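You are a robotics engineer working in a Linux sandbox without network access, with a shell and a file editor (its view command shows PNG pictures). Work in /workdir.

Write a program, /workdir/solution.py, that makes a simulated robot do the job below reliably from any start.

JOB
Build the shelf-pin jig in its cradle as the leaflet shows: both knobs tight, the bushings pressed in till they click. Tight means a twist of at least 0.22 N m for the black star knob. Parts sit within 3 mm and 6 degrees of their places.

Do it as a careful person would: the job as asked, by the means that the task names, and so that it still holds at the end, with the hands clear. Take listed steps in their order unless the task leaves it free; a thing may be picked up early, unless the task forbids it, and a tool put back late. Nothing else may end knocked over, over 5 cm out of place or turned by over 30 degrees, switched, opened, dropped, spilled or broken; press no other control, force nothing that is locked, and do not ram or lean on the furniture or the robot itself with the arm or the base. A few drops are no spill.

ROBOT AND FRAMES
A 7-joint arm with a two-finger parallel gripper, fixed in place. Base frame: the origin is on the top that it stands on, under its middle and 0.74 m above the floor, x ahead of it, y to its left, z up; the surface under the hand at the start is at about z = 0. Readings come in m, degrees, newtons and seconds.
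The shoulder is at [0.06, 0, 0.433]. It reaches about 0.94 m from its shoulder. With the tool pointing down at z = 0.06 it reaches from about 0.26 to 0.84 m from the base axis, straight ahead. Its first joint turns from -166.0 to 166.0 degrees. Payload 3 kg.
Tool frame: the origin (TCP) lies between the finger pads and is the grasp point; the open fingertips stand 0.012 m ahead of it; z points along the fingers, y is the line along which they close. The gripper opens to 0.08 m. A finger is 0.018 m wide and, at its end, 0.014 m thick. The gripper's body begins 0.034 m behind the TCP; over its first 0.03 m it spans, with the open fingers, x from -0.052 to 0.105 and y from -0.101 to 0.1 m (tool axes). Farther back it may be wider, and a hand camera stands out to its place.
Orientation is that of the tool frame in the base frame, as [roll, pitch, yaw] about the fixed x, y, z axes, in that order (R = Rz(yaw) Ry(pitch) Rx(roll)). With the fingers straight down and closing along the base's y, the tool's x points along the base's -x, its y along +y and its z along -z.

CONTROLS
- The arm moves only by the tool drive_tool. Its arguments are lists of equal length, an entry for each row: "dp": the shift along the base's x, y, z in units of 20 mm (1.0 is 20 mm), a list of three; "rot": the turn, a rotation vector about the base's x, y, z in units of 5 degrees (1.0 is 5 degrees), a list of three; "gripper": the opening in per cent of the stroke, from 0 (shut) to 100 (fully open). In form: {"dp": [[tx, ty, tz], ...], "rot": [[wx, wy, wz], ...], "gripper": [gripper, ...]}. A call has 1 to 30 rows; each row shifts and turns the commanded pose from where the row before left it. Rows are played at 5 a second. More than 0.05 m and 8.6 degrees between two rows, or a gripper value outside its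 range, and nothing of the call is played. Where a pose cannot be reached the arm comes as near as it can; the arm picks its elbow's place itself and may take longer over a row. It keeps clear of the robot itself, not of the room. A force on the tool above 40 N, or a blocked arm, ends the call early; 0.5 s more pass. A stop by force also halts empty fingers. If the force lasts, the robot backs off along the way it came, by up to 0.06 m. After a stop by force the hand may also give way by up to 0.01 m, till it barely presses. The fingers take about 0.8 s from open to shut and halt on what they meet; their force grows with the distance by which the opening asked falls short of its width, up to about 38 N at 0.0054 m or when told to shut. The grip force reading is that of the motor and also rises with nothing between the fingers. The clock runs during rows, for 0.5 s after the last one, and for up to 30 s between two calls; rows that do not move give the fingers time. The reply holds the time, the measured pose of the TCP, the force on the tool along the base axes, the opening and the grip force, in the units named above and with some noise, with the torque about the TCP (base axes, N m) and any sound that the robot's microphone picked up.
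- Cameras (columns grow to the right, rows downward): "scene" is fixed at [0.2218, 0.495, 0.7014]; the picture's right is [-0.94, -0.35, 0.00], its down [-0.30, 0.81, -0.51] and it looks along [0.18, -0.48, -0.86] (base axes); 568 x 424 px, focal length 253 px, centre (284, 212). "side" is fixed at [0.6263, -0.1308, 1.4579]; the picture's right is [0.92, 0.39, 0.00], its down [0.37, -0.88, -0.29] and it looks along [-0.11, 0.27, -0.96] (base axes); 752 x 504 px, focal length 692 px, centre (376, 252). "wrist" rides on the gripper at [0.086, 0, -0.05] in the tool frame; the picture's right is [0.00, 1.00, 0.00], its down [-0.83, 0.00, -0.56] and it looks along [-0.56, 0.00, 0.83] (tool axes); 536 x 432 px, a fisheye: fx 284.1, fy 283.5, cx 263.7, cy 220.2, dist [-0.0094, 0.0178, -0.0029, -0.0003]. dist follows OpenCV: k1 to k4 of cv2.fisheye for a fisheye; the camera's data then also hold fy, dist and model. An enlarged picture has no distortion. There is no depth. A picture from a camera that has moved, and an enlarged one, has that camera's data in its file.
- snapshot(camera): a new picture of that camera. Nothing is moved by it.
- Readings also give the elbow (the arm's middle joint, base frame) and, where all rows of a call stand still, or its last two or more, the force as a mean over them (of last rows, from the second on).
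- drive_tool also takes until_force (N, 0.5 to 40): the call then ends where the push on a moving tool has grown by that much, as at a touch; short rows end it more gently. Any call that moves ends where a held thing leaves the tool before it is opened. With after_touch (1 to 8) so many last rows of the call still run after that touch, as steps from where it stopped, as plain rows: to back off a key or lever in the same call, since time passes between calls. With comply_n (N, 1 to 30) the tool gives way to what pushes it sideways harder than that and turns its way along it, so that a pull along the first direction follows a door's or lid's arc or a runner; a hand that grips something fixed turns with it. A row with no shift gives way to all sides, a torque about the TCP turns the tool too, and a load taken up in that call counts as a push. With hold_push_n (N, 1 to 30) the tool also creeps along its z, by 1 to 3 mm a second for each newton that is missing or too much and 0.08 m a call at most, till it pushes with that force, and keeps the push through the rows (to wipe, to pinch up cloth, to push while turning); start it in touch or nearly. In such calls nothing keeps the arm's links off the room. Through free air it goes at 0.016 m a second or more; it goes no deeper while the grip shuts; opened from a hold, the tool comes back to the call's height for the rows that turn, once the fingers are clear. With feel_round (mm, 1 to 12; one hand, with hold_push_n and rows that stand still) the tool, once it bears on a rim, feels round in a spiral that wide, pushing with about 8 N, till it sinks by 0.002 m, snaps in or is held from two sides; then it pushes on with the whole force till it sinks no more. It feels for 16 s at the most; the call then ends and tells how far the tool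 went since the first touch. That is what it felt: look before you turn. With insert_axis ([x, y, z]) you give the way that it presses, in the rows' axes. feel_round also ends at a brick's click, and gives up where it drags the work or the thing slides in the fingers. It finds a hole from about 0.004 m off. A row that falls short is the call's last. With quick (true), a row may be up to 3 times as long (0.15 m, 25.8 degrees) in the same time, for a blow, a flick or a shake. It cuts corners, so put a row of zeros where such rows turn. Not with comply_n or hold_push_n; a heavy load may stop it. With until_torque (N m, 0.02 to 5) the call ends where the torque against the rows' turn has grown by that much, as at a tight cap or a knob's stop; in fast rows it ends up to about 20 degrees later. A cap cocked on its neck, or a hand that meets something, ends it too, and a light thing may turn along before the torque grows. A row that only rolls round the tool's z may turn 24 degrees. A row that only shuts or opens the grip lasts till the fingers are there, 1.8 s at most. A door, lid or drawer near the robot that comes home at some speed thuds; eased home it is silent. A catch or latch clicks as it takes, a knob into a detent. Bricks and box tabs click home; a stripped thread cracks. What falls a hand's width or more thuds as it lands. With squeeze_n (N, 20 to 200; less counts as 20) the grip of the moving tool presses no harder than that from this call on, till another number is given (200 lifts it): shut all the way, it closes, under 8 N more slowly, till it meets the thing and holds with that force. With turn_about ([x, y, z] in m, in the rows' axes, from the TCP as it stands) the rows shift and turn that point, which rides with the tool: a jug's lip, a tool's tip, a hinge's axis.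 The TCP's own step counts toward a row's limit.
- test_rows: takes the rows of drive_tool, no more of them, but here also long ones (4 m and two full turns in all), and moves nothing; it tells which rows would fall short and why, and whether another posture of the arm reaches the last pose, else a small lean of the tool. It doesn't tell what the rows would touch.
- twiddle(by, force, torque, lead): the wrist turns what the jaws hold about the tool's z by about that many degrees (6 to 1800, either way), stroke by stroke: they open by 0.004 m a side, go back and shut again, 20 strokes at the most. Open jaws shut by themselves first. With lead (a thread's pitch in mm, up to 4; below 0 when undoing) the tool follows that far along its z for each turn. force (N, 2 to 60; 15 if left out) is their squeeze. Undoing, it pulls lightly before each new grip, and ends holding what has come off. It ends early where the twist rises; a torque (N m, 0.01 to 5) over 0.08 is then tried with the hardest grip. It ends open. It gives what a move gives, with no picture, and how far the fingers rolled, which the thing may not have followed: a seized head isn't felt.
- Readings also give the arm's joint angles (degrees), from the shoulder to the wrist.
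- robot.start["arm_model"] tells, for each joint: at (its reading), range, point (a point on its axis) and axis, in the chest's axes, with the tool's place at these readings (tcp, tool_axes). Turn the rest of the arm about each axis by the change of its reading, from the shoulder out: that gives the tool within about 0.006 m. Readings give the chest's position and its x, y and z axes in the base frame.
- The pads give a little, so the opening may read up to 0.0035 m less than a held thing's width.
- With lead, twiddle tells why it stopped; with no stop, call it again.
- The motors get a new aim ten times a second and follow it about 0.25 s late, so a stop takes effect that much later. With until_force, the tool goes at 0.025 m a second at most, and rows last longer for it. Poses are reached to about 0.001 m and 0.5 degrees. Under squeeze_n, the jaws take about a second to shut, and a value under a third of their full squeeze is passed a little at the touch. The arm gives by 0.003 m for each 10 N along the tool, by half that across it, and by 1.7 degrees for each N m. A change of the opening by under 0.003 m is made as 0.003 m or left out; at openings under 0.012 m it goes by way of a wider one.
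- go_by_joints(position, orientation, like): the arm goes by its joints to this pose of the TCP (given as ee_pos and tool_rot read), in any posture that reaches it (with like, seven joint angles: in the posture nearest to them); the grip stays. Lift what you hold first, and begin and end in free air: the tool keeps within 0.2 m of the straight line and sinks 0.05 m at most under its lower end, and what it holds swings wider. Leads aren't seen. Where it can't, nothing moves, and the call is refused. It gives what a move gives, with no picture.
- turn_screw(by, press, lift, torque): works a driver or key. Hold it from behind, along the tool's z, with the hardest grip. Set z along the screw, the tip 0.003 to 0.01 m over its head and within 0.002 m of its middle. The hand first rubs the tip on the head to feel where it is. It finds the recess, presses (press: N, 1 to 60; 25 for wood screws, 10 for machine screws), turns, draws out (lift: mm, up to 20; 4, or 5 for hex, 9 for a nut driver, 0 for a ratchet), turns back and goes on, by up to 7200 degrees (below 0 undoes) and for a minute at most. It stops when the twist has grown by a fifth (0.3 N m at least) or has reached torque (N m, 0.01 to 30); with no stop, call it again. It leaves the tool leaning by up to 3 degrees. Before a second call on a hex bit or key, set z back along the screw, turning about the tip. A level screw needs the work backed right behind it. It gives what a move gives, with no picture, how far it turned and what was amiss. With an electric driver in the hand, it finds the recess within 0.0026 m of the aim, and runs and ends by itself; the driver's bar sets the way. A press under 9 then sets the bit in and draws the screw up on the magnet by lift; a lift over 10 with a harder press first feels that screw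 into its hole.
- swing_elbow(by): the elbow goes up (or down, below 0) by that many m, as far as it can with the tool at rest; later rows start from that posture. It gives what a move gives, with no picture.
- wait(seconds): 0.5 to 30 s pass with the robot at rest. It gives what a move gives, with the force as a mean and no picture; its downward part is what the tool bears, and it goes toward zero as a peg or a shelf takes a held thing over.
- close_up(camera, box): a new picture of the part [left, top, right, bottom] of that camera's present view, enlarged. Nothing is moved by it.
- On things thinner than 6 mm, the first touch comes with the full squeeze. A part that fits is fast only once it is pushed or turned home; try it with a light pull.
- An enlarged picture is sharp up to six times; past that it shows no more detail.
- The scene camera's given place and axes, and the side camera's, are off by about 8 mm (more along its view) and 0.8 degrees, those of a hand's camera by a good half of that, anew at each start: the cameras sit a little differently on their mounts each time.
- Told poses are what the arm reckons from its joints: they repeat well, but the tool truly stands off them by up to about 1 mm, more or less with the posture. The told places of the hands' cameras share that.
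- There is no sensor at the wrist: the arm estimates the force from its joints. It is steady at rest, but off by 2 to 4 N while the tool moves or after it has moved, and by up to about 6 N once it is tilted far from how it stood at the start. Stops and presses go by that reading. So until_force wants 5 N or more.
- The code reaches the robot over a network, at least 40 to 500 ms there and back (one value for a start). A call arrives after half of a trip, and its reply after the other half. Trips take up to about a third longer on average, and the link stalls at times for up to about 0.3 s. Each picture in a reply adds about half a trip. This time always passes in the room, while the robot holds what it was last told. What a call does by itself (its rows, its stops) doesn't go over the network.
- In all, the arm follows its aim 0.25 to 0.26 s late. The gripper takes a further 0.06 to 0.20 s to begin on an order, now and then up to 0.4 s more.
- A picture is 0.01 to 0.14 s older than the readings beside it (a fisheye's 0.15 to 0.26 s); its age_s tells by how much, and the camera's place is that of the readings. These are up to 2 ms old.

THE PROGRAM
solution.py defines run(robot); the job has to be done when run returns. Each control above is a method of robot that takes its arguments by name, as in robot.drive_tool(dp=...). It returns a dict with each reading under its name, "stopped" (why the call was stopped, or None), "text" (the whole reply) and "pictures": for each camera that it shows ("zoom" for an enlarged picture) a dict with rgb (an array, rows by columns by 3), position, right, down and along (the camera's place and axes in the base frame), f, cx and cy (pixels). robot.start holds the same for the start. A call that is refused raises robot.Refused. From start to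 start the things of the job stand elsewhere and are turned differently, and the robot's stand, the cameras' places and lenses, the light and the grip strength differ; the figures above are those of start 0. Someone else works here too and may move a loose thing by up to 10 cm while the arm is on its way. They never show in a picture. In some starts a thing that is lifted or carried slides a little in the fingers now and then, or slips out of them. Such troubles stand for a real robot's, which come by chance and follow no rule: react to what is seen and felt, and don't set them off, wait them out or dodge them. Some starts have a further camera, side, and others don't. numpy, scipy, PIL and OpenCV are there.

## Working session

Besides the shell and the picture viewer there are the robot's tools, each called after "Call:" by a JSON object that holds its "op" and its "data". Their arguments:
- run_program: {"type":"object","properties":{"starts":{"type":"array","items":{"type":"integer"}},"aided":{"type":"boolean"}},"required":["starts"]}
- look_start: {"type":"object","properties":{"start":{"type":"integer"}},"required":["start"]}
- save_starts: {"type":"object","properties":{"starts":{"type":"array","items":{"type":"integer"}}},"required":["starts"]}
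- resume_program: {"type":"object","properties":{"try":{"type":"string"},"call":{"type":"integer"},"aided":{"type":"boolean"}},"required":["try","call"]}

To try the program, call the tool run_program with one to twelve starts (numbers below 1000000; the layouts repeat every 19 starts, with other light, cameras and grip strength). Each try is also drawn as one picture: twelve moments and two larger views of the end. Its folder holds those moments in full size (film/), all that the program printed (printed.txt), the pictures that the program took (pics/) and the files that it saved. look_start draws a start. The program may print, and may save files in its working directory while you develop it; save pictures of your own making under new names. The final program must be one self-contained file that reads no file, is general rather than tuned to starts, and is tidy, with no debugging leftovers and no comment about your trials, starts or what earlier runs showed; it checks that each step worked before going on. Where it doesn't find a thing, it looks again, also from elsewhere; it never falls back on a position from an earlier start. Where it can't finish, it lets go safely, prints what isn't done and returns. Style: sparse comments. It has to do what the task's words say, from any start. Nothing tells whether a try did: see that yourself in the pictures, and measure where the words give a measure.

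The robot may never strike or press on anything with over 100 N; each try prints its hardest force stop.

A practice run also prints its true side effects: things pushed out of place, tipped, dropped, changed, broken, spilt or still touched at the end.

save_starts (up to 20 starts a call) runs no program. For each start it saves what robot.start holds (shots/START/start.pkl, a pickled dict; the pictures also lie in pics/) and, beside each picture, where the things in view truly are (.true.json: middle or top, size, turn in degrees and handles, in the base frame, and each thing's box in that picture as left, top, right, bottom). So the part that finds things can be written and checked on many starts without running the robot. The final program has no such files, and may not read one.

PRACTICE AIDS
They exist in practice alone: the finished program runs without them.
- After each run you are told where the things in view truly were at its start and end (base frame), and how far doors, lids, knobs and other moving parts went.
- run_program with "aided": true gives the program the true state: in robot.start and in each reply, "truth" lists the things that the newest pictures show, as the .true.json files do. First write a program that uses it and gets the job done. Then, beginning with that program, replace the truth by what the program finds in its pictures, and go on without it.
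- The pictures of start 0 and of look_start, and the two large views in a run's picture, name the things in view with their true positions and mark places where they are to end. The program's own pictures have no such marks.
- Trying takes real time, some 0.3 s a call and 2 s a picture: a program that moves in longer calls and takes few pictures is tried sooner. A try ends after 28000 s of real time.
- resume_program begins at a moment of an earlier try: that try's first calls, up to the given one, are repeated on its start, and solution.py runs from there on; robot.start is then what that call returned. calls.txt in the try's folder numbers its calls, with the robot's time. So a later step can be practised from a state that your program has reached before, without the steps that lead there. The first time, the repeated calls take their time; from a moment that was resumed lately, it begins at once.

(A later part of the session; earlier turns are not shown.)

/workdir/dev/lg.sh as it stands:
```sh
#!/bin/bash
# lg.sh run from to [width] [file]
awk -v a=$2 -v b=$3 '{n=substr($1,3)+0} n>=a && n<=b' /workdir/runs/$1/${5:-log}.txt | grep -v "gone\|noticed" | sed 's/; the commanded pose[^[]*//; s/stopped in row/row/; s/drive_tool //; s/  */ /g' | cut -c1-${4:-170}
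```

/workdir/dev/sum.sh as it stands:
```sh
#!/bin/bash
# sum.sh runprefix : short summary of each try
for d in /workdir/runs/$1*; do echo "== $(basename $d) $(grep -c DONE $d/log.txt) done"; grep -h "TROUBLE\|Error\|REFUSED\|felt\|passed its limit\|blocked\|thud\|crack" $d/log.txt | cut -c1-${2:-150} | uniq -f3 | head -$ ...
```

View /workdir/m1.png

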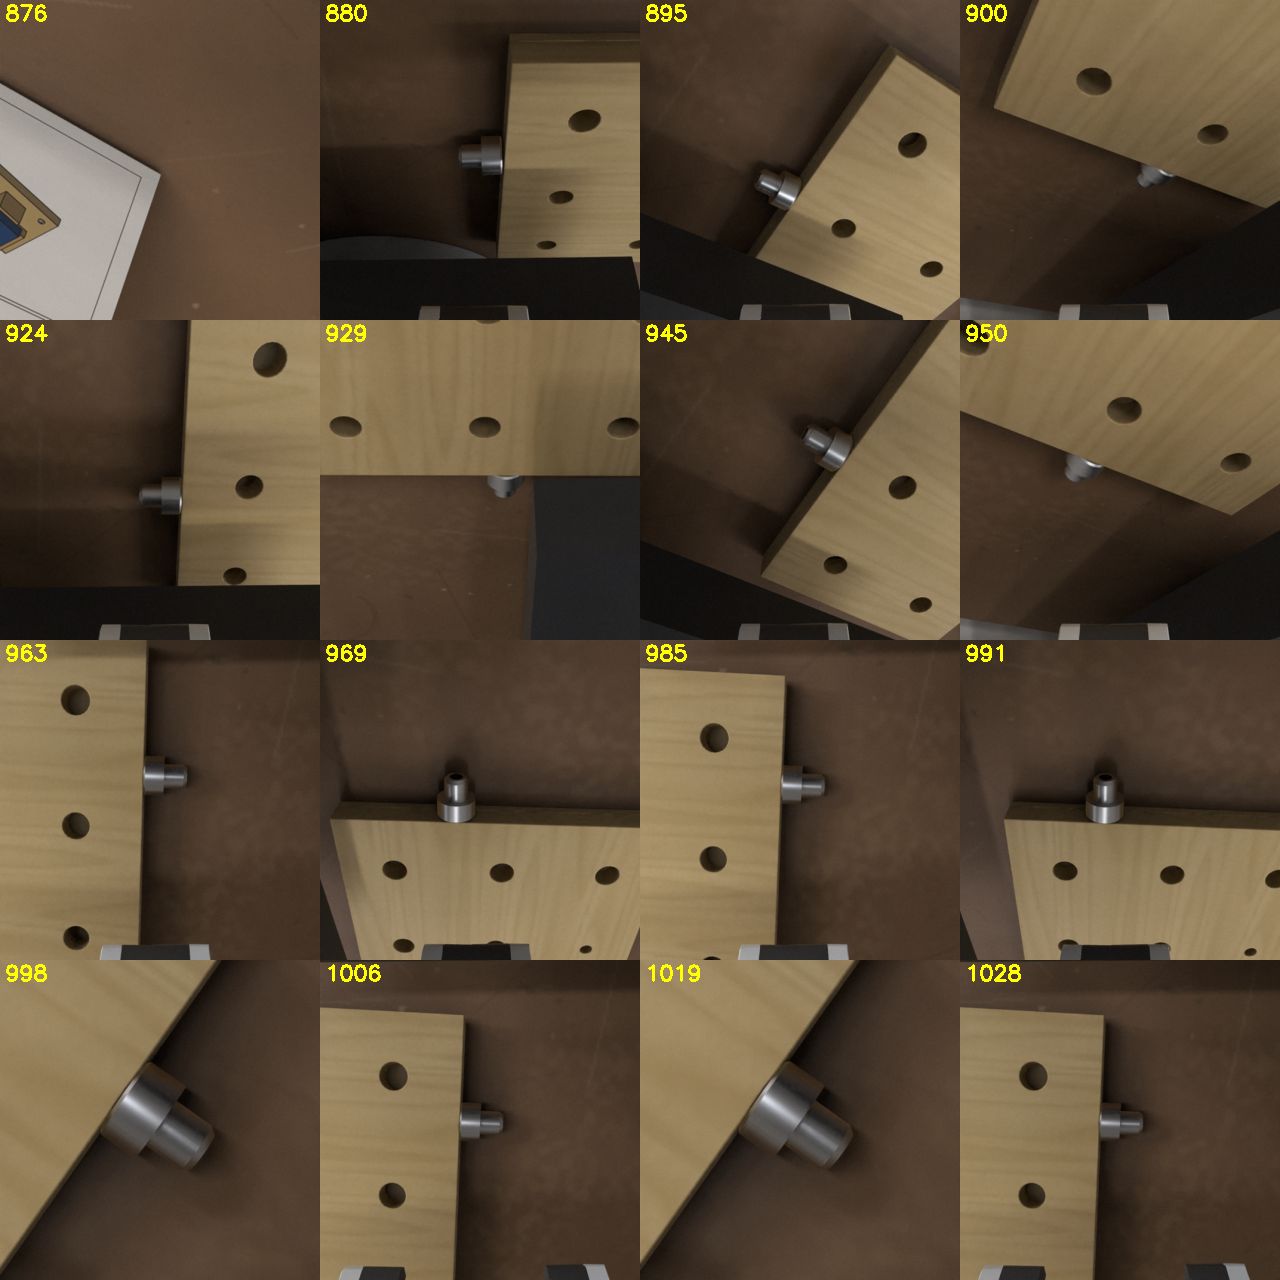

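```bash
cd /workdir; dev/sum.sh 038 170; for r in runs/038*; do grep -h "bushing holder" $r/log.txt | head -2 | cut -c1-200; done; grep -n "drag" runs/038*/log.txt | cut -c1-220
```

```text
== 038_start3006 18 done
[c714 1194s v170] REFUSED go_by_joints it found no way there; nothing moved [ -2.  16.  17. 153.  48.   1. -67.] [0.47 0.06 0.15]
[c728 1221s v173]   felt [-2.2   1.31 -1.32]
[c780 1318s v183] TROUBLE the fingers did not get round the part
[c814 1378s v190] TROUBLE the bushing slipped out of the fingers
== 038_start3025 18 done
[c639 986s v155]    drive_tool {'until_force': 33} [378.5 165.5  72.4] F [ 0.9 -1.8 -0.3] w 0 stopped in row 10: the force on the tool passed its limit at 40 N (the readi
[c672 1022s v164]   felt [ 1.46 -0.22 -1.44]
[c752 1140s v179]    drive_tool {'until_force': 6} [ 72.9 245.4  36.2] F [ 0.2 -0.7  1.1] w 0 stopped in row 11: the force on the tool passed its limit at 46 N (the readi
== 038_start3044 18 done
[c113 170s v36] TROUBLE the guide plate slipped out of the fingers
[c303 432s v87]    drive_tool {'until_torque': 0.6} [311.  201.9  85.6] F [-2.  -1.  -3.7] w 33.1 stopped in row 2: the force on the tool passed its limit at 66 N (the re
[c574 1033s v144]    drive_tool {'until_force': 33} [347.2 166.7  72.4] F [-2.  -2.  -0.6] w 0.2 stopped in row 10: the force on the tool passed its limit at 41 N (the re
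[c735 1288s v178]    drive_tool {'until_force': 6} [ 73.  245.   36.1] F [-1.2 -2.5 -1.5] w 0.2 stopped in row 9: the force on the tool passed its limit at 40 N (the read
[c763 1342s v184] TROUBLE the bushing slipped out of the fingers
== 038_start3063 18 done
[c642 980s v154]    drive_tool {'until_force': 33} [380.  166.3  72.3] F [ 3.   0.6 -1.6] w 0 stopped in row 10: the force on the tool passed its limit at 42 N (the readi
[c724 1091s v170] REFUSED go_by_joints it found no way there; nothing moved [  -2.   31.  -13.  146.  -73.    9. -150.] [ 0.42 -0.07  0.07]
[c728 1102s v170] REFUSED go_by_joints it found no way there; nothing moved [ 30.  42. -40. 140. -63. -15. -94.] [ 0.5  -0.04  0.08]
[c893 1331s v206] TROUBLE the bushing slipped out of the fingers
[c48 70s v16] bushing holder [160.79 185.03   0.  ] yaw 89.49 tilt 0.0 score 0.87
[c49 62s v17] bushing holder [159.71 185.48   0.  ] yaw 89.48 tilt 0.0 score 0.88
[c43 61s v15] bushing holder [158.98 185.11   0.  ] yaw 89.64 tilt 0.0 score 0.88
[c47 61s v16] bushing holder [159.92 184.39   0.  ] yaw 89.40 tilt 0.0 score 0.87
runs/038_start3006/log.txt:260:[c757 1274s v178] drag bushing [ 74.02 248.99  10.47] yaw 125.85 tilt 0.3 [ 0. 35.  0.] [ 74.02 247.97  36.49] yaw -90.00 tilt 147.0@-90 [ 87.5  24.3   0.1 150.4  -2.5  38.3   0.1]
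runs/038_start3025/log.txt:258:[c750 1134s v179] drag bushing [ 73.54 249.1   10.4 ] yaw 123.19 tilt 0.3 [ 0. 35.  0.] [ 73.54 244.74  35.81] yaw -90.00 tilt 160.0@-90 [ 56.9  20.7  21.7 161.  -31.   22.5  19.8]
runs/038_start3025/log.txt:261:[c769 1175s v183] drag bushing [ 73.94 259.56   8.72] yaw 11.05 tilt 68.9@91 [ 0. 35.  0.] [ 73.94 255.2   35.99] yaw -90.00 tilt 160.0@-90 [ 61.7  20.7  18.5 159.6 -26.1  22.6  16.2]
runs/038_start3044/log.txt:257:[c733 1282s v178] drag bushing [ 73.29 248.73  10.47] yaw -58.84 tilt 0.3 [ 0. 35.  0.] [ 73.29 244.37  35.86] yaw -90.00 tilt 160.0@-90 [ 57.3  20.8  21.4 161.1 -31.5  22.3  20.4]
runs/038_start3063/log.txt:263:[c809 1210s v189] drag bushing [ 73.49 248.15  11.46] yaw -74.27 tilt 0.1 [ 0. 35.  0.] [ 73.49 243.8   36.83] yaw -90.00 tilt 160.0@-90 [ 56.7  20.6  21.9 161.2 -31.7  22.5  20.4]
```

```bash
cd /workdir; sed -n 237,768p solution_037_final.py
```

```text
# ---------------------------------------------------------------- pictures

TABLE_RGB = np.array([122.0, 90.0, 68.0])
# Colour directions in which the inside of an edge exceeds its outside.
ANY = np.zeros(3)
BRIGHT = unit([1, 1, 1])
DARK = -BRIGHT
BLUISH = unit([-1, -0.1, 1])
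REDDISH = unit([1, -0.8, -0.4])
BRASSY = unit([1, 0.6, -0.6])
SOOTY = unit([-1, -0.5, 0.2])


class Eye:
    """What is known of the hand camera: its mount, its error, its colour cast."""

    def __init__(self, picture, tool):
        self.lens = picture
        self.mounts = []
        self.error = np.zeros(6)
        self.gain = np.ones(3)
        self.note(picture, tool)

    def note(self, picture, tool):
        axes = np.stack([picture["right"], picture["down"], picture["along"]], 1)
        told = Pose(Rotation.from_matrix(axes).as_matrix(), np.array(picture["position"], float))
        mount = tool.inverse() @ told
        self.mounts.append(np.r_[mount.p, turn_of(mount.R)])
        mean = np.median(self.mounts, 0) if len(self.mounts) < 4 else np.mean(self.mounts[1:], 0)
        self.told_mount = Pose(turn(mean[3:]), mean[:3])
        return told

    @property
    def offset(self):
        return Pose(turn(self.error[3:]), self.error[:3])

    @property
    def mount(self):
        return self.told_mount @ self.offset


class View:
    def __init__(self, picture, eye, told, opening):
        self.eye, self.told, self.opening = eye, told, opening
        self.rgb = picture["rgb"]
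        self.height, self.width = self.rgb.shape[:2]
        self.f = np.array([picture["f"], picture.get("fy", picture["f"])])
        self.centre = np.array([picture["cx"], picture["cy"]]) - 0.5
        self.dist = picture["dist"] if picture.get("model") == "fisheye" else None

    @property
    def camera(self):
        return self.told @ self.eye.offset

    @property
    def tool(self):
        return self.told @ self.eye.told_mount.inverse()

    @functools.lru_cache(maxsize=40)
    def blurred(self, blur):
        return cv2.GaussianBlur(self.rgb.astype(np.float32), (0, 0), blur)

    def _spread(self, t):
        return np.polyval([*self.dist[::-1], 1], t * t)

    def pixels(self, local):
        xy, z = local[..., :2], local[..., 2:]
        if self.dist is None:
            return self.centre + self.f * xy / np.maximum(z, 1e-4)
        r = norm(xy)[..., None] + 1e-12
        t = np.minimum(np.arctan2(r, z), 1.4)
        return self.centre + self.f * xy / r * t * self._spread(t)

    def project(self, points):
        return self.pixels(self.camera.local(points))

    def shows(self, points, margin=1.0 * MM):
        """Which points lie in the picture, not behind the hand or the robot's stand."""
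        uv = self.project(points)
        ok = np.all((uv > 3) & (uv < [self.width - 4, self.height - 4]), -1)
        if self.dist is not None:
            ok &= norm((uv - self.centre) / self.f) < 1.04
        origin = self.eye.mount.p
        ray = self.tool.local(points) - origin
        for x in (10.5 * MM, 0.0, -10.5 * MM):
            share = (x - origin[0]) / np.minimum(ray[..., 0], -1e-6)
            y = abs(origin[1] + share * ray[..., 1]) - self.opening / 2
            z = origin[2] + share * ray[..., 2]
            outer = np.interp(z, [-25 * MM, -4 * MM], [29 * MM, 15.5 * MM])
            finger = (y > -margin) & (y < outer + margin) & (z < 12.5 * MM + margin)
            ok &= ~((share < 1) & (finger | (z < -26 * MM)))
        origin = self.camera.p
        for z in STAND[0][2], STAND[1][2]:
            share = (z - origin[2]) / np.minimum(points[..., 2] - origin[2], -1e-6)
            ok &= ~((share < 1) & in_box(origin + (points - origin) * share[..., None], STAND, 5 * MM))
        return ok

    def sample(self, pixels, blur=0.6):
        image = self.blurred(0.6 * 1.5 ** round(np.log(blur / 0.6) / np.log(1.5)))
        return self.eye.gain * cv2.remap(image, pixels.astype(np.float32), None, cv2.INTER_LINEAR,
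                                         borderMode=cv2.BORDER_REPLICATE)


def ramp(value, low, high):
    return np.clip((value - low) / (high - low), 0, 1)


def colours(rgb):
    """How much each pixel looks like each material, from 0 to 1."""
    r, g, b = np.moveaxis(np.log((rgb + 8) / (TABLE_RGB + 8)), -1, 0)
    light, warmth, yellow = (r + g) / 2, r - b, 2 * g - r - b
    wood = ramp(yellow + 0.15 * np.maximum(light, 0), 0.07, 0.16)
    blue, red = ramp(warmth, -0.68, -0.85), ramp(r - g, 0.2, 0.4)
    grey = ramp(warmth, -0.15, -0.35) * (1 - blue) * (1 - red)
    black = ramp(light, -0.6, -0.9) * (1 - blue) * (1 - red)
    return {"wood": wood * (1 - blue) * ramp(warmth, -0.35, -0.25), "blue": blue, "red": red, "grey": grey,
            "black": black, "white": grey * ramp(light, 0.1, 0.35),
            "table": 1 - np.maximum.reduce([wood, blue, red, black, ramp(warmth, -0.1, -0.22)])}


FAINT = 0.04
Edges = namedtuple("Edges", "point along out tint")
Fit = namedtuple("Fit", "pose score")


def join(parts):
    return Edges(*(np.concatenate(column) for column in zip(*parts)))


def select(edges, keep):
    return Edges(*(column[keep] for column in edges))


def edge_set(point, along, out, tint):
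    return Edges(*(np.broadcast_to(a, point.shape) for a in (point, along, out, tint)))


def circle(radius, z, tint, x=0.0, y=0.0, count=32):
    out = heading(np.arange(count) * 360 / count)
    return edge_set((out * radius + [x, y, z]) * MM, np.cross(UP, out), out, tint)


def segment(a, b, out, tint, spacing=4.0):
    a, b = np.array(a, float), np.array(b, float)
    count = max(3, int(norm(b - a) / spacing))
    share = (np.arange(count)[:, None] + 0.5) / count
    return edge_set((a + (b - a) * share) * MM, unit(b - a), unit(out), tint)


def outline(corners, z, tint, spacing=4.0):
    """The edges of a level polygon whose corners run anticlockwise."""
    corners = np.c_[corners, np.full(len(corners), z)]
    return join(segment(a, b, np.cross(b - a, UP), tint, spacing)
                for a, b in zip(corners, np.roll(corners, -1, 0)))


def rectangle(x0, x1, y0, y1, z, tint, spacing=4.0):
    return outline([(x0, y0), (x1, y0), (x1, y1), (x0, y1)], z, tint, spacing)


def flanks(radius, z0, z1, tint, camera, x=0.0, y=0.0, spacing=1.0):
    """The two sides of an upright cylinder as seen from the camera."""
    toward = camera / MM - [x, y, 0]
    spread = np.degrees(np.arccos(min(0.99, radius / (norm(toward[:2]) + 1e-9))))
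    outs = heading(bearing(toward) + np.array([spread, -spread]))
    return join(segment(out * radius + [x, y, z0], out * radius + [x, y, z1], out, tint, spacing)
                for out in outs)


def corner(radius, z, low, high, tint, camera):
    """The part of a rim that is seen in outline; its two faces look up by low and high degrees."""
    rim = circle(radius, z, tint, count=int(5 * radius) + 8)
    below, above = (np.sum((rim.out * np.cos(a) + UP * np.sin(a)) * (camera - rim.point), 1)
                    for a in np.radians([low, high]))
    slope = np.tan(np.radians(low + high) / 2)
    return select(rim._replace(out=unit(rim.out + slope * UP)), below * above < 0)


def edge_response(view, uv, normal, tint, step, half):
    """Edge strength along each normal, at 2 * half + 1 places."""
    offsets = np.arange(-half - 1, half + 2) * step
    line = uv[:, None] + offsets[:, None] * normal[:, None]
    apart = max(2.0, 1.5 * step)
    side = normal[:, None, ::-1] * [1, -1] * apart
    colour = view.sample(np.concatenate([line - side, line, line + side], 1), max(0.6, 0.7 * step))
    lines = colour.reshape(len(uv), 3, -1, 3)
    colour, askew = lines.mean(1), norm(lines[:, 0, 1:-1] - lines[:, 2, 1:-1]) * step / apart
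    fall = colour[:, :-2] - colour[:, 2:]
    directed = np.einsum("nmc,nc->nm", fall, tint)
    strength = np.where(tint.any(1)[:, None], directed, norm(fall))
    strength = np.maximum(strength - 1.5 * askew, 0)
    return strength / (colour.mean((1, 2))[:, None] + 40) / min(1.0, step)


def search_edges(view, shape, pose, reach, behind=(), half=12):
    """The shape's visible edges, their response profiles and how they move with the pose."""
    camera = view.camera
    edges = shape.visible(pose.local(camera.p))
    edges = select(edges, view.shows(pose(edges.point)))
    for thing in behind:
        edges = select(edges, ~thing.shape.hides(thing.pose.local(pose(edges.point)), thing.pose.local(camera.p)))
    if len(edges.point) < 8:
        return None
    relative = camera.inverse() @ pose
    local = relative(edges.point)
    uv = view.pixels(local)
    slope = np.stack([view.pixels(local + e * 1e-5) - uv for e in np.eye(3)], -1) / 1e-5
    tangent = np.einsum("nij,nj->ni", slope, edges.along @ relative.R.T)
    normal = unit(tangent[:, ::-1] * [1, -1])
    gradient = np.einsum("ni,nij->nj", normal, slope)
    sign = np.where(np.sum(gradient * (edges.out @ relative.R.T), 1) < 0, -1, 1)[:, None]
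    normal, gradient = normal * sign, gradient * sign
    scale = np.median(norm(gradient))
    step = max(0.5, reach * scale / half)
    world = gradient @ camera.R.T
    jacobian = np.c_[world, np.cross(edges.point @ pose.R.T, world), -gradient, np.cross(gradient, local)]
    return edge_response(view, uv, normal, edges.tint, step, half), jacobian / step, step / view.f[0]


def nearest_peaks(response, expected, width):
    """Each profile's best peak near the expected place, and its weight."""
    half = response.shape[1] // 2
    before, here, after = response[:, :-2], response[:, 1:-1], response[:, 2:]
    place = np.arange(1 - half, half) + 0.5 * (before - after) / np.minimum(before - 2 * here + after, -1e-9)
    peak = (here >= before) & (here > after) & (here > FAINT / 6)
    worth = np.where(peak, here / (here + FAINT) / (1 + ((place - expected[:, None]) / width) ** 2), 0)
    rows, best = np.arange(len(response)), worth.argmax(1)
    return np.where(peak[rows, best], place[rows, best], 0), worth[rows, best]


def best_shift(found, slack, reach):
    """The rigid shift, within reach, that brings the most edges onto responses."""
    axes = [np.linspace(-reach, reach, 13) if s > reach / 8 else [0.0] for s in slack[:3]]
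    if len(found) == 1 and all(len(a) > 1 for a in axes):
        axes[2] = [0.0]
    shifts = np.array(list(itertools.product(*axes)))
    total = -0.02 * norm(shifts) / reach
    for response, jacobian, _ in found:
        half = response.shape[1] // 2
        wide = ndimage.maximum_filter1d(response, 3, axis=1)
        wide = np.pad(wide / (wide + FAINT), ((0, 0), (1, 1)))
        index = np.clip(np.rint(jacobian[:, :3] @ shifts.T).astype(int) + half + 1, 0, 2 * half + 2)
        total = total + np.take_along_axis(wide, index, 1).mean(0) / len(found)
    return shifts[total.argmax()]


def fit(shape, pose, views, reaches, slack, eye_slack=None, view_slack=0.1 * MM, behind=()):
    """Moves the pose till the shape's edges lie on those in the views.

    slack is the leeway along and about the base axes (mm, degrees). With eye_slack the
    camera's error is found too. Edges that the things in behind hide are left out."""
    as_si = np.repeat([MM, np.radians(1)], 3)
    leeway = np.r_[np.multiply(slack, as_si), np.multiply(eye_slack or 0, as_si), np.full(3 * len(views), view_slack)]
    total, score = np.zeros(len(leeway)), 0.0
    for stage, reach in enumerate(reaches):
        found = {}
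        for k, view in enumerate(views):
            result = search_edges(view, shape, pose.moved(total[12 + 3 * k:15 + 3 * k]), reach * MM, behind)
            if result:
                found[k] = result
        if not found:
            return Fit(pose, 0.0)
        response = np.concatenate([r for r, _, _ in found.values()])
        steps = np.concatenate([np.full(len(r), s) for r, _, s in found.values()])
        jacobian = np.zeros((len(response), len(leeway)))
        row = 0
        for k, (r, j, _) in found.items():
            jacobian[row:row + len(r), :12] = j
            jacobian[row:row + len(r), 12 + 3 * k:15 + 3 * k] = j[:, :3]
            row += len(r)
        change = np.zeros(len(leeway))
        if stage == 0 and eye_slack is None:
            change[:3] = best_shift(list(found.values()), leeway, reach * MM * 0.8)
        scaled = jacobian * leeway
        for width in (5, 4, 3, 3, 2, 2):
            place, worth = nearest_peaks(response, jacobian @ change, width)
            weight = worth ** 2 / (0.5 + (0.002 / steps) ** 2)
            normal = scaled.T @ (scaled * weight[:, None]) + np.eye(len(leeway))
            change = leeway * np.linalg.solve(normal, scaled.T @ (weight * place) - total / np.maximum(leeway, 1e-12))
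        total += change
        pose = Pose(turn(change[3:6]) @ pose.R, pose.p + change[:3])
        if eye_slack is not None:
            views[0].eye.error = views[0].eye.error + change[6:12]
        score = nearest_peaks(response, jacobian @ change, np.maximum(2, 0.002 / steps)[:, None])[1].mean()
    return Fit(pose, score)


# ---------------------------------------------------------------- the things' shapes (mm)

class Shape:
    """The solid as boxes and upright cylinders (x, y, radius, z0, z1), and the edges to look for.

    marks are its pieces that could be taken for a small part, and lies the turns that leave its
    footprint much the same. A loose part is held at grip_height, which then is grip_depth ahead of the TCP."""
    name = ""
    boxes = ()
    cylinders = ()
    fixed_edges = None
    marks = None
    lies = [np.eye(3)]

    def __init__(self):
        self.rounds = np.reshape(self.cylinders, (-1, 5)) * MM
        hulls = [*self.boxes, *([[x - r, y - r, z0], [x + r, y + r, z1]] for x, y, r, z0, z1 in self.rounds)]
        self.bounds = np.array([np.min(hulls, (0, 1)), np.max(hulls, (0, 1))])
        rims = [circle(r, z, ANY, x, y, 16).point for x, y, r, *ends in self.cylinders for z in ends]
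        self.points = np.concatenate([skin(box, 12)[:, :3] for box in self.boxes] + rims)
        self.marks = [self.points] if self.marks is None else self.marks
        self.balls = np.c_[self.points, np.zeros(len(self.points))]

    def edges(self, camera):
        return self.fixed_edges

    def distance(self, points):
        beyond = [np.maximum(low - points, points - high) for low, high in self.boxes]
        x, y, z = np.moveaxis(points, -1, 0)
        beyond += [np.stack([np.hypot(x - cx, y - cy) - r, np.maximum(z0 - z, z - z1)], -1)
                   for cx, cy, r, z0, z1 in self.rounds]
        return np.min([norm(np.maximum(b, 0)) + np.minimum(b.max(-1), 0) for b in beyond], 0)

    def contains(self, points, margin=0.0):
        inside = np.zeros(points.shape[:-1], bool)
        for box in self.boxes:
            inside |= in_box(points, box, margin)
        x, y, z = np.moveaxis(points, -1, 0)
        for cx, cy, radius, z0, z1 in self.rounds:
            inside |= (np.hypot(x - cx, y - cy) < radius + margin) & (z > z0 - margin) & (z < z1 + margin)
        return inside

    def hides(self, points, camera):
        steps = SIGHT_STEPS.reshape((-1,) + (1,) * points.ndim)
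        return self.contains(points + steps * unit(camera - points), -0.3 * MM).any(0)

    def visible(self, camera):
        edges = self.edges(camera)
        return select(edges, ~self.hides(edges.point, camera))


SIGHT_STEPS = np.geomspace(0.8, 45, 14) * MM


class Cradle(Shape):
    name = "cradle"
    boxes = [box_mm(-170, 170, -50, 50, 0, 12)] + [
        box_mm(s * x0, s * x1, *rest) for s in (-1, 1) for x0, x1, *rest in
        [(102.2, 132.2, -34.7, -8.7, 12, 38), (110, 158.3, -4.2, 7.3, 12, 23.3),
         (110, 158.3, 30.4, 41.9, 12, 23.3), (140.5, 158.3, -4.2, 41.9, 12, 23.3)]]
    screws = [circle(3.7, 12.2, BLUISH, x, -36, 20) for x in (-155, 0, 155)]
    marks = [screw.point for screw in screws]
    lies = [about(2, yaw) for yaw in (0, 180)]
    fixed_edges = join(
        [rectangle(-170, 170, -50, 50, 12, BRIGHT)]
        + screws
        + [rectangle(x - 15, x + 15, -34.7, -8.7, 37.8, BRIGHT) for x in (-117.2, 117.2)])


class Board(Shape):
    marks = ()

    def __init__(self, name, x, y, z):
        self.name, self.boxes = name, [box_mm(-x / 2, x / 2, -y / 2, y / 2, 0, z)]
        self.fixed_edges = rectangle(-x / 2, x / 2, -y / 2, y / 2, z, BRIGHT, 6)
        super().__init__()


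class Rest(Shape):
    name, marks = "plate rest", ()
    boxes = [box_mm(-78, 78, -7, 7, 0, 12), box_mm(-78, -62, -40, 40, 0, 12), box_mm(62, 78, -40, 40, 0, 12)]
    half = np.array([(62, -7), (62, -40), (78, -40), (78, 40), (62, 40), (62, 7)])
    fixed_edges = outline(np.r_[half, -half], 12, BRIGHT)


class Leaflet(Shape):
    """An easel; its origin is the middle of its front foot."""
    name, marks = "leaflet", ()
    boxes = [box_mm(-210, 210, 0, 193, 0, 265)]
    slope = np.array([0, 152, 263])
    face = unit(np.cross([1, 0, 0], slope))
    fixed_edges = join([segment([-210, 0, 0], [210, 0, 0], -slope, BRIGHT, 8),
                        segment([-210, 0, 0], slope + [-210, 0, 0], [-1, 0, 0], BRIGHT, 8),
                        segment([210, 0, 0], slope + [210, 0, 0], [1, 0, 0], BRIGHT, 8)])

    def distance(self, points):
        return np.maximum(super().distance(points), points @ self.face) - 4 * MM

    def contains(self, points, margin=0.0):
        return super().contains(points, margin) & (points @ self.face < margin)

    def hides(self, points, camera):
        return np.zeros(points.shape[:-1], bool)

    def covers(self, points, camera):
        """Whether the sight lines to the points pass through the easel."""
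        share = (camera @ self.face) / ((camera - points) @ self.face + 1e-12)
        crossing = camera + (points - camera) * share[..., None]
        return (share > 0) & (share < 1) & in_box(crossing, self.bounds, 0.012) | in_box(points, self.bounds, 0.008)


class Fence(Shape):
    name = "fence"
    width, turning_width, grip_height, grip_depth = 22 * MM, 8 * MM, 5 * MM, 1.5 * MM
    studs = (-118, 118)
    boxes = [box_mm(-140, 140, -11, 11, -13, 13)]
    cylinders = [(x, 0, 4, 13, 39) for x in studs]
    marks = [np.r_[circle(5, 13, ANY, x).point, circle(5, 40, ANY, x).point] for x in studs]
    lies = [about(0, roll) for roll in (0, 90, -90)]
    top = rectangle(-140, 140, -11, 11, 12.5, BRIGHT)
    side = rectangle(-140, 140, -13, 13, 10.5, BRIGHT)
    fixed_edges = join(circle(radius, z, ANY, x, 0, 16) for x in studs for radius, z in ((3, 40.3), (4, 38.9)))

    def edges(self, camera):
        face = self.top
        if camera[2] < 0.6 * abs(camera[1]):
            face = Edges(*(column @ about(0, 90 * np.sign(camera[1])) for column in self.side[:3]), self.side.tint)
        elif camera[2] < 80 * MM:  # In the hand's shade it may be darker than what is behind it.
            face = face._replace(tint=0 * face.tint)
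        return join([face, self.fixed_edges] + [flanks(4, *side, camera, x, spacing=2) for x in self.studs
                                                for side in ((14, 26, BLUISH), (26, 39, ANY))])


class Plate(Shape):
    name = "guide plate"
    width, turning_width, grip_height, grip_depth = 58 * MM, 58 * MM, 0.0, 7 * MM
    stud_holes = [(-118, 18), (118, 18)]
    bushing_holes = [(x, -17) for x in (-80, -48, -16, 16, 48)]
    pin_hole = (80, -17)
    boxes = [box_mm(-140, 140, -29, 29, -6, 6)]
    lies = [about(2, yaw) @ about(0, roll) for roll in (0, 180) for yaw in (0, 180)]
    rim = rectangle(-140, 140, -29, 29, 0, BLUISH, 8)
    face_marks = ([rectangle(-62, 62, 11, 17, 6, ANY).point, circle(8.5, 6, ANY, *pin_hole).point]
                  + [circle(3, 6, ANY, *hole).point for hole in stud_holes + bushing_holes])
    fixed_edges = join([circle(10.4, 6.1, REDDISH, *pin_hole, 24), circle(4.45, 6.1, -REDDISH, *pin_hole, 12),
                        circle(3.5, -5.8, DARK, *pin_hole, 20)]
                       + [circle(6.2, z, DARK, *hole, 20) for hole in bushing_holes for z in (5.8, -5.8)]
                       + [circle(4.5, z, DARK, *hole, 16) for hole in stud_holes for z in (5.2, -5.2)])

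    def edges(self, camera):
        facing = np.sign(np.sum(self.rim.out * (camera - self.rim.point), 1))
        return join([self.fixed_edges, self.rim._replace(point=self.rim.point - np.outer(facing, UP) * 5.8 * MM)])


class Turned(Shape):
    """A round part; its rims, sides and corners hold the arguments of circle, flanks and corner.

    Within standing_pitches, the hand clears the table as it stands the part up."""
    rims = sides = corners = ()
    spins = (0,)
    standing_pitches = (-30, 48)

    def __init__(self):
        self.cylinders = self.cylinders or [(0, 0, radius, z0, z1) for radius, z0, z1, _ in self.sides]
        self.circles = [circle(*rim) for rim in self.rims]
        super().__init__()

    def edges(self, camera):
        return join(self.circles + [flanks(*side, camera, spacing=1.5) for side in self.sides]
                    + [corner(*rim, camera) for rim in self.corners])


class Washer(Turned):
    name = "washer"
    rims = [(11, 2.5, ANY), (11, -2.5, ANY), (5.05, 3, ANY)]
    sides = [(11, -3, 3, BLUISH)]
    width, grip_height, grip_depth = 22 * MM, 0.0, 7.5 * MM


class Bushing(Turned):
    name = "bushing"
    rims = [(9, 11, ANY), (9.85, 10.15, ANY), (4.45, 11, ANY), (3.2, 9.4, DARK), (9.8, 0.4, ANY), (5.95, -9.3, ANY),
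            (4.42, -11, ANY), (3.2, -11, ANY)]
    sides = [(9.9, 0.5, 10, ANY), (6, -9.3, 0, ANY)]
    width, grip_height, grip_depth = 20 * MM, 5.5 * MM, 8 * MM
    cylinders = [(0, 0, 10, 0, 10), (0, 0, 9, 9, 11), (0, 0, 6, -9.5, 1), (0, 0, 4.6, -11, -9)]

    def contains(self, points, margin=0.0):
        countersink = norm(points[..., :2]) < points[..., 2] - 6.5 * MM
        return super().contains(points, margin) & ~countersink


class Pin(Turned):
    name = "index pin"
    width, grip_height, grip_depth = 16 * MM, 6 * MM, 2.5 * MM
    standing_pitches = (-37, 55)
    sides = [(7.95, 14.5, 16.5, REDDISH), (6.8, 0, 12, REDDISH), (8, -5, -2.2, REDDISH), (3.1, -16, -5, ANY)]
    corners = [(1.75, -17.7, -90, -42, ANY), (3.1, -16.05, -42, 0, ANY), (7.93, -5.05, -90, 0, REDDISH),
               (8, -2.2, 0, 31, REDDISH), (7.9, 14.6, -31, 0, REDDISH), (7.9, 16.4, 0, 22, REDDISH),
               (7.4, 17.5, 22, 66, REDDISH), (6.6, 17.9, 66, 90, REDDISH)]
    cylinders = [(0, 0, 8, 14, 16.8), (0, 0, 6.8, -5, 18), (0, 0, 8, -5, -1.8), (0, 0, 3.1, -16.4, -4),
                 (0, 0, 1.7, -18, -16)]


class Knob(Turned):
    name = "knob"
    width, grip_height, grip_depth = 35 * MM, 5 * MM, 5.5 * MM
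    rims = [(6, 10.6, BRASSY), (4.3, 10.6, -BRASSY), (5.95, -10.5, BRASSY), (4.3, -10.5, -BRASSY)]
    sides = [(9.5, -10, -1.5, SOOTY)]
    corners = [(9.35, -10.6, -90, 0, SOOTY)]
    cylinders = [(0, 0, 18, -1.6, 11), (0, 0, 9.5, -11, 0)]
    spins = range(0, 72, 12)

    @staticmethod
    def lobe(degrees):
        return 15.45 + 2.7 * np.cos(np.radians(5 * degrees))

    def __init__(self):
        super().__init__()
        degrees = np.arange(360.0)
        self.rim = heading(degrees) * self.lobe(degrees)[:, None]
        self.along = unit(np.roll(self.rim, -1, 0) - np.roll(self.rim, 1, 0))
        self.out = np.cross(self.along, UP)

    def edges(self, camera):
        facing = np.sum(self.out * (camera / MM - self.rim), 1) > 0
        edges = [segment(self.rim[k], self.rim[k] + 10 * UP, self.out[k], SOOTY, 2)
                 for k in np.flatnonzero(facing != np.roll(facing, 1)) if self.lobe(k) > 15]
        for z, face in ((10.7, UP), (-1.4, -UP)):
            star = edge_set((self.rim - 0.3 * self.out + z * UP) * MM, self.along, unit(self.out + face), SOOTY)
            edges.append(select(star, np.flatnonzero(facing != ((camera - 5 * MM) @ face > 0))[::4]))
        return join([super().edges(camera), *edges])

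    def contains(self, points, margin=0.0):
        x, y, z = np.moveaxis(points, -1, 0) / MM
        margin = margin / MM
        radius = np.where(z > -1.6 - margin, self.lobe(bearing((x, y))), 9.5)
        return (np.hypot(x, y) < radius + margin) & (abs(z) < 10.8 + margin)


CRADLE, REST, LEAFLET, FENCE, PLATE = Cradle(), Rest(), Leaflet(), Fence(), Plate()
BUSHING_HOLDER, KNOB_HOLDER = Board("bushing holder", 180, 130, 18), Board("knob holder", 260, 80, 18)
WASHER, BUSHING, PIN, KNOB = Washer(), Bushing(), Pin(), Knob()
```

```bash
cd /workdir; dev/lg.sh 038_start3006 750 830 200; echo; dev/lg.sh 038_start3006 757 781 150 moves; echo; dev/lg.sh 038_start3025 749 775 260 moves; echo;  dev/lg.sh 038_start3044 297 306 330 moves
```

```text
[c751 1250s v178] recognised bushing [ 74.02 248.99 10.47] yaw 125.85 tilt 0.3 score 0.79 [knob; bushing] 
[c757 1274s v178] drag bushing [ 74.02 248.99 10.47] yaw 125.85 tilt 0.3 [ 0. 35. 0.] [ 74.02 247.97 36.49] yaw -90.00 tilt 147.0@-90 [ 87.5 24.3 0.1 150.4 -2.5 38.3 0.1]
[c759 1281s v178] {'until_force': 6} [ 74. 248.3 36.8] F [ 3. -0.9 -0.8] w 0 row 12: asked
[c772 1298s v182] recognised bushing [ 73.58 259.85 7.32] yaw 0.59 tilt 69.1@91 score 0.61 [bushing; knob; washer] 
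[c776 1311s v182] grasp bushing [ 73.58 259.85 7.32] yaw 0.59 tilt 69.1@91 tool [ 66.05 267.26 19.2 ] yaw -52.58 tilt 128.0@-53 [ 96. 40.1 6.8 131.5 -26.6 61.7 0. ]
[c778 1312s v183] last look [ 74.22 259.55 7.35] yaw 0.31 tilt 69.1@91 score 0.75
[c780 1318s v183] {'until_force': 7} [ 64.7 269.1 21.3] F [ 1.6 2.8 -0.3] w 35.9 row 10: asked
[c780 1318s v183] TROUBLE the fingers did not get round the part
[c792 1331s v187] recognised bushing [ 73.87 259.72 7.96] yaw 0.88 tilt 69.2@91 score 0.70 [knob; bushing] 
[c796 1344s v187] grasp bushing [ 73.87 259.72 7.96] yaw 0.88 tilt 69.2@91 tool [ 66.34 267.13 19.84] yaw -52.58 tilt 128.0@-53 [104.9 39.4 -1. 132.3 -20.5 59.3 -4.4]
[c798 1345s v188] last look [ 74.16 259.56 7.94] yaw 0.59 tilt 69.2@91 score 0.74
[c800 1351s v188] {'until_force': 7} [ 65.4 268.2 21.9] F [ 2.6 0.4 -1.8] w 35.9 row 10: asked
[c801 1352s v188] gripped 8.9 [-3.5 -1.73 18.19] yaw -64.20 tilt 144.5@-108
[c805 1358s v189] in hand [-5.51 -0.18 24.8 ] yaw -72.66 tilt 156.0@-178 score 0.41 [-0.41 -0.02 -0.91] 8.9
[c809 1369s v189] park [520. -60. 31.49] yaw 120.00 tilt 156.0@-60 [527.4 -73.19 11.08] yaw -168.48 tilt 1.0
[c814 1378s v190] {'until_force': 6} [520.6 -60.2 30.8] F [ 2.3 1. -0.7] w 0 row 9: the held thing left the tool
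[c814 1378s v190] TROUBLE the bushing slipped out of the fingers
[c825 1390s v194] recognised bushing [529.5 -64.01 9.36] yaw 120.31 tilt 90.0@-150 score 0.58 [bushing; knob; washer] 

[c758 1278s] {'until_force': 9} [ 73.7 251.8 43.1] F [ 3.9 -0.1 0.7] w 0 rot [-179.8, -33.0, -89.9] T [-0.15, 0.4, -0.21] q [87.3, 32.8, -0.1, 151.9, 
[c759 1281s] {'until_force': 6} [ 74. 248.3 36.8] F [ 3. -0.9 -0.8] w 0 row 12: asked[179.7, -33.1, -89.9] T [-0.18, 0.36, -0.43] q [86.6, 34.0, 0.2, 
[c760 1285s] {'hold_push_n': 8, 'insert_axis': [0, 0, -1]} [ 74.4 282.6 23.2] F [ 0.8 -0.8 -1. ] w 0 rot [179.7, -33.1, -89.9] T [-0.12, 0.04, 0.02] q
[c761 1286s] [ 73.5 304.5 56.7] F [ 3.9 -0.6 -3.2] w 0 rot [179.7, -33.1, -89.9] T [-0.32, 0.23, -0.43] q [85.9, 32.2, 1.4, 144.3, -3.2, 36.6, 0.5]
[c762 1288s] [ 74.8 304.7 87. ] F [ 4.7 1. -2.8] w 0 rot [179.7, -33.0, -89.9] T [-0.39, 0.2, -0.41] q [85.3, 26.4, 1.8, 146.5, -3.2, 40.2, 0.3]
[c763 1289s] go_by_joints [ 75.9 303.7 127.6] F [ 1.6 -1. -1.8] w 0 rot [-179.9, -23.5, -90.1] T [-0.06, 0.17, -0.24] q [84.6, 14.8, 2.4, 155.6, -3.4,
[c764 1290s] [ 75.8 303.9 127.5] F [ 1.5 -1.3 -1.5] w 0 rot [-179.9, -23.6, -90.1] T [0.0, 0.12, -0.26] q [84.6, 14.9, 2.4, 155.5, -3.4, 33.2, 0.3]
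[c767 1293s] go_by_joints [112.3 349.7 122.3] F [ 4.6 -0.3 -0.8] w 0 rot [-171.7, -12.4, -61.9] T [-0.04, 0.37, -0.11] q [92.2, 17.3, -11.1, 155.3, -4
[c768 1295s] go_by_joints [ 97.5 346.4 123. ] F [ 2.1 0.4 -0.1] w 0 rot [-171.3, -5.8, -30.7] T [-0.18, 0.26, -0.02] q [95.7, 19.3, -20.5, 154.9, -79.
[c769 1297s] go_by_joints [ 87.7 268.1 133.3] F [ 2.4 -0.4 -1.8] w 0 rot [-179.9, 1.5, 0.0] T [-0.13, 0.34, -0.02] q [103.5, 21.9, -34.6, 154.8, -117.
[c770 1298s] [ 87.8 268.2 133. ] F [ 2.5 0. -1.6] w 0 rot [-180.0, 1.4, 0.0] T [-0.16, 0.33, -0.01] q [103.7, 22.0, -34.8, 154.7, -117.7, -15.6, 9.4]
[c773 1300s] [ 87.8 268.2 133. ] F [ 2.3 -0.2 -1.7] w 35.9 rot [-180.0, 1.4, 0.0] T [-0.14, 0.31, -0.01] q [103.7, 22.0, -34.8, 154.7, -117.7, -15.5, 
[c774 1309s] go_by_joints [120.5 381.7 73.2] F [ 4.1 1.7 -0.9] w 35.9 rot [-168.2, -27.0, -29.0] T [-0.13, 0.21, -0.18] q [98.5, 30.7, -12.6, 143.0, -
[c775 1311s] go_by_joints [ 33.8 307.9 59.2] F [ 3.1 0.5 -0.9] w 35.9 rot [179.8, -52.0, -52.4] T [-0.16, 0.13, -0.13] q [96.0, 40.1, 6.8, 131.5, -26.
[c777 1312s] [ 34.3 308.2 59. ] F [ 3.2 0.1 -0.9] w 35.9 rot [179.9, -52.0, -52.4] T [-0.15, 0.13, -0.12] q [95.9, 40.1, 6.8, 131.5, -26.6, 61.7, 0.0]
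[c779 1315s] {'until_force': 9} [ 58.3 278.9 32. ] F [1.9 0.9 0. ] w 35.9 rot [179.8, -52.0, -52.9] T [-0.09, 0.17, -0.1] q [94.9, 42.9, 4.6, 134.9, -
[c780 1318s] {'until_force': 7} [ 64.7 269.1 21.3] F [ 1.6 2.8 -0.3] w 35.9 row 10: asked[179.9, -52.1, -52.9] T [-0.3, 0.06, -0.24] q [94.8, 44.3, 3.
[c781 1320s] [ 45.7 294.5 46. ] F [ 3.9 -0.2 0. ] w 35.9 rot [179.8, -52.0, -52.9] T [0.01, 0.24, -0.23] q [94.8, 41.4, 6.2, 133.1, -28.3, 58.9, 1.1]

[c749 1134s] go_by_joints [ 73.6 266.8 97.4] F [ 0.7 -0.4 -0.2] w 0 rot [-179.9, -20.0, -90.2] T [0.11, -0.03, 0.07] q [56.9, 20.7, 21.7, 161.0, -31.0, 22.5, 19.8]
[c751 1137s] {'until_force': 9} [ 73.1 247.6 42.7] F [ 0. -0.2 2.1] w 0 rot [180.0, -20.0, -89.9] T [0.16, 0.0, 0.18] q [68.2, 32.7, 7.3, 157.6, -44.2, 13.0, 29.9]
[c752 1140s] {'until_force': 6} [ 72.9 245.4 36.2] F [ 0.2 -0.7 1.1] w 0 row 11: the force on the tool passed its limit at 46 N (the readings are from after the stop)[180.0, -20.0, -89.9] T [0.16, 0.06, 0.08] q [69.8, 34.1, 5.6, 157.2, -45.4, 11.7, 31.1]
[c753 1143s] {'hold_push_n': 8, 'insert_axis': [0, 0, -1]} [ 73.2 280.3 30.4] F [ 0.8 -0.7 4.9] w 0 rot [-180.0, -19.9, -89.9] T [0.18, 0.04, 0.14] q [67.1, 36.0, 9.9, 151.9, -41.5, 16.0, 28.3]
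[c754 1145s] [ 73.2 293.1 66.9] F [ 0.4 -0.7 0.3] w 0 rot [-180.0, -19.9, -89.9] T [0.16, 0.05, 0.22] q [61.2, 29.0, 17.3, 153.9, -35.4, 21.8, 23.4]
[c755 1146s] [ 73.2 294.1 98. ] F [ 0.7 -0.3 0.2] w 0 rot [-180.0, -19.9, -90.0] T [0.1, 0.07, 0.07] q [56.4, 22.4, 23.5, 156.6, -29.5, 25.6, 18.9]
[c756 1148s] go_by_joints [ 88. 322.4 103.5] F [ 1.7 -1. 0.3] w 0 rot [-173.8, -4.3, -60.8] T [0.27, 0.11, 0.06] q [77.8, 21.0, -2.9, 156.1, -75.5, 6.6, 31.0]
[c757 1150s] go_by_joints [ 80.4 262.3 138. ] F [ 0.7 -0.7 -0.2] w 0 rot [-179.9, 1.2, -30.2] T [-0.03, 0.13, 0.03] q [105.0, 19.6, -35.2, 156.9, -117.5, -13.9, 39.9]
[c758 1151s] [ 80.4 262.4 137.8] F [ 0.7 -0.7 -0.1] w 0 rot [-179.9, 1.2, -30.3] T [-0.03, 0.13, 0.04] q [105.2, 19.7, -35.2, 156.8, -117.5, -13.9, 40.0]
[c761 1153s] go_by_joints [ 77.3 274. 137.6] F [ 0.7 -1. 0. ] w 0 rot [180.0, 1.1, 60.0] T [0.16, 0.1, 0.27] q [105.0, 22.5, -29.4, 148.9, -137.2, -16.6, -24.4]
[c762 1154s] [ 77.5 273.9 137.5] F [ 0.7 -0.9 0.1] w 0 rot [180.0, 1.1, 59.9] T [0.17, 0.1, 0.28] q [105.0, 22.6, -29.4, 148.9, -137.1, -16.6, -24.3]
[c765 1156s] [ 77.5 273.9 137.6] F [ 0.7 -0.9 0. ] w 36 rot [-180.0, 1.1, 59.8] T [0.16, 0.09, 0.28] q [105.0, 22.5, -29.4, 148.9, -137.1, -16.6, -24.3]
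[c766 1170s] [ 77.5 273.9 137.5] F [ 0.8 -0.9 -0.1] w 0 rot [-180.0, 1.1, 59.8] T [0.15, 0.1, 0.27] q [104.9, 22.5, -29.4, 148.9, -137.1, -16.6, -24.3]
[c767 1173s] go_by_joints [ 64.2 335.5 106.8] F [ 1.1 -1. 0.6] w 0 rot [-175.9, -4.6, -16.6] T [0.01, 0.26, 0.21] q [80.8, 21.7, -3.3, 154.1, -82.6, 3.7, -3.2]
[c768 1175s] go_by_joints [ 74.3 277. 97. ] F [0.6 0.1 0.8] w 0 rot [-180.0, -20.0, -90.0] T [0.05, 0.04, 0.19] q [61.7, 20.7, 18.5, 159.6, -26.1, 22.6, 16.2]
[c770 1178s] {'until_force': 9} [ 74. 257.8 42.9] F [ 0.8 -0.4 1.4] w 0 rot [-180.0, -20.0, -89.8] T [0.28, 0.01, 0.01] q [70.0, 32.4, 7.0, 156.8, -38.8, 13.4, 25.8]
[c771 1181s] {'until_force': 6} [ 73.8 254.4 33.2] F [ 1.1 -0.2 1. ] w 0 row 14: asked[180.0, -20.0, -90.3] T [0.12, -0.06, -0.08] q [71.7, 34.6, 5.1, 156.2, -39.9, 11.5, 27.2]
[c772 1185s] {'hold_push_n': 8, 'insert_axis': [0, 0, -1]} [ 73.7 289.5 23.1] F [ 0.1 -1. 1.4] w 0 rot [180.0, -20.0, -90.3] T [0.31, -0.2, 0.2] q [69.8, 37.3, 8.4, 150.2, -37.0, 15.5, 25.3]
[c773 1187s] [ 74.4 302.1 61.2] F [ 1.1 -0.4 0.2] w 0 rot [180.0, -19.9, -90.3] T [0.22, 0.11, -0.05] q [64.3, 30.0, 15.0, 152.3, -32.0, 21.4, 21.2]
[c774 1188s] [ 73.7 304.1 90.1] F [ 0. -0.7 -0.4] w 0 rot [180.0, -19.9, -90.3] T [0.29, -0.08, -0.02] q [60.4, 24.1, 20.1, 154.7, -27.5, 25.0, 17.9]
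[c775 1190s] go_by_joints [ 90.3 328.2 99.3] F [ 0.9 -2.2 -0.1] w 0 rot [-172.1, -2.7, -75.8] T [0.32, 0.06, 0.3] q [83.6, 22.2, -7.8, 155.1, -73.8, 5.5, 45.8]

[c297 425s] [311.2 202. 102. ] F [-0.8 -2.1 -2. ] w 33.1 rot [179.9, 0.3, 27.0] T [0.3, 0.06, -0.03] q [29.0, 22.1, -3.4, 159.0, -59.5, -1.4, -121.7]
[c299 427s] [311.2 202. 102.1] F [-0.7 -2.1 -1.9] w 33.1 rot [179.9, 0.3, 27.0] T [0.3, 0.06, -0.02] q [28.9, 22.1, -3.4, 159.0, -59.5, -1.4, -121.8]
[c301 429s] [311.5 202. 91.6] F [-1.5 -2.1 -0.9] w 33.1 rot [179.6, 0.0, 27.0] T [0.24, 0.02, 0.03] q [36.7, 25.1, -10.8, 157.3, -63.2, -4.6, -117.0]
[c302 431s] {'until_force': 6} [311.2 201.6 85.5] F [-4.7 -7.3 24.3] w 33.1 row 7: asked[179.7, 0.0, 27.0] T [-0.09, 0.08, -0.13] q [39.4, 27.0, -13.4, 156.5, -64.0, -6.4, -115.7]
[c303 432s] {'until_torque': 0.6} [311. 201.9 85.6] F [-2. -1. -3.7] w 33.1 row 2: the force on the tool passed its limit at 66 N (the readings are from after the stop)[179.9, -0.1, 24.5] T [0.22, 0.1, -0.09] q [40.2, 27.0, -14.0, 156.8, -63.1, -7.0, -114.0]
[c304 433s] [311.2 202.3 85.5] F [-0.8 -2.2 -0.9] w 47.1 rot [179.7, 0.2, 24.5] T [0.35, 0.06, 0.06] q [38.3, 26.7, -12.1, 156.7, -62.8, -5.7, -114.4]
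[c305 434s] [311.6 202.8 125.3] F [-1.2 -0.9 -1.2] w 47.1 rot [179.7, 0.2, 24.5] T [0.09, -0.05, -0.16] q [18.3, 16.1, 8.2, 162.2, -51.4, 3.3, -127.0]
[c306 436s] [311.2 202.4 155.7] F [ 0. -1.4 -2.8] w 47.1 rot [179.7, 0.3, 24.5] T [0.23, 0.15, -0.21] q [2.5, 8.2, 27.6, 166.5, -32.3, 7.6, -142.5]
```

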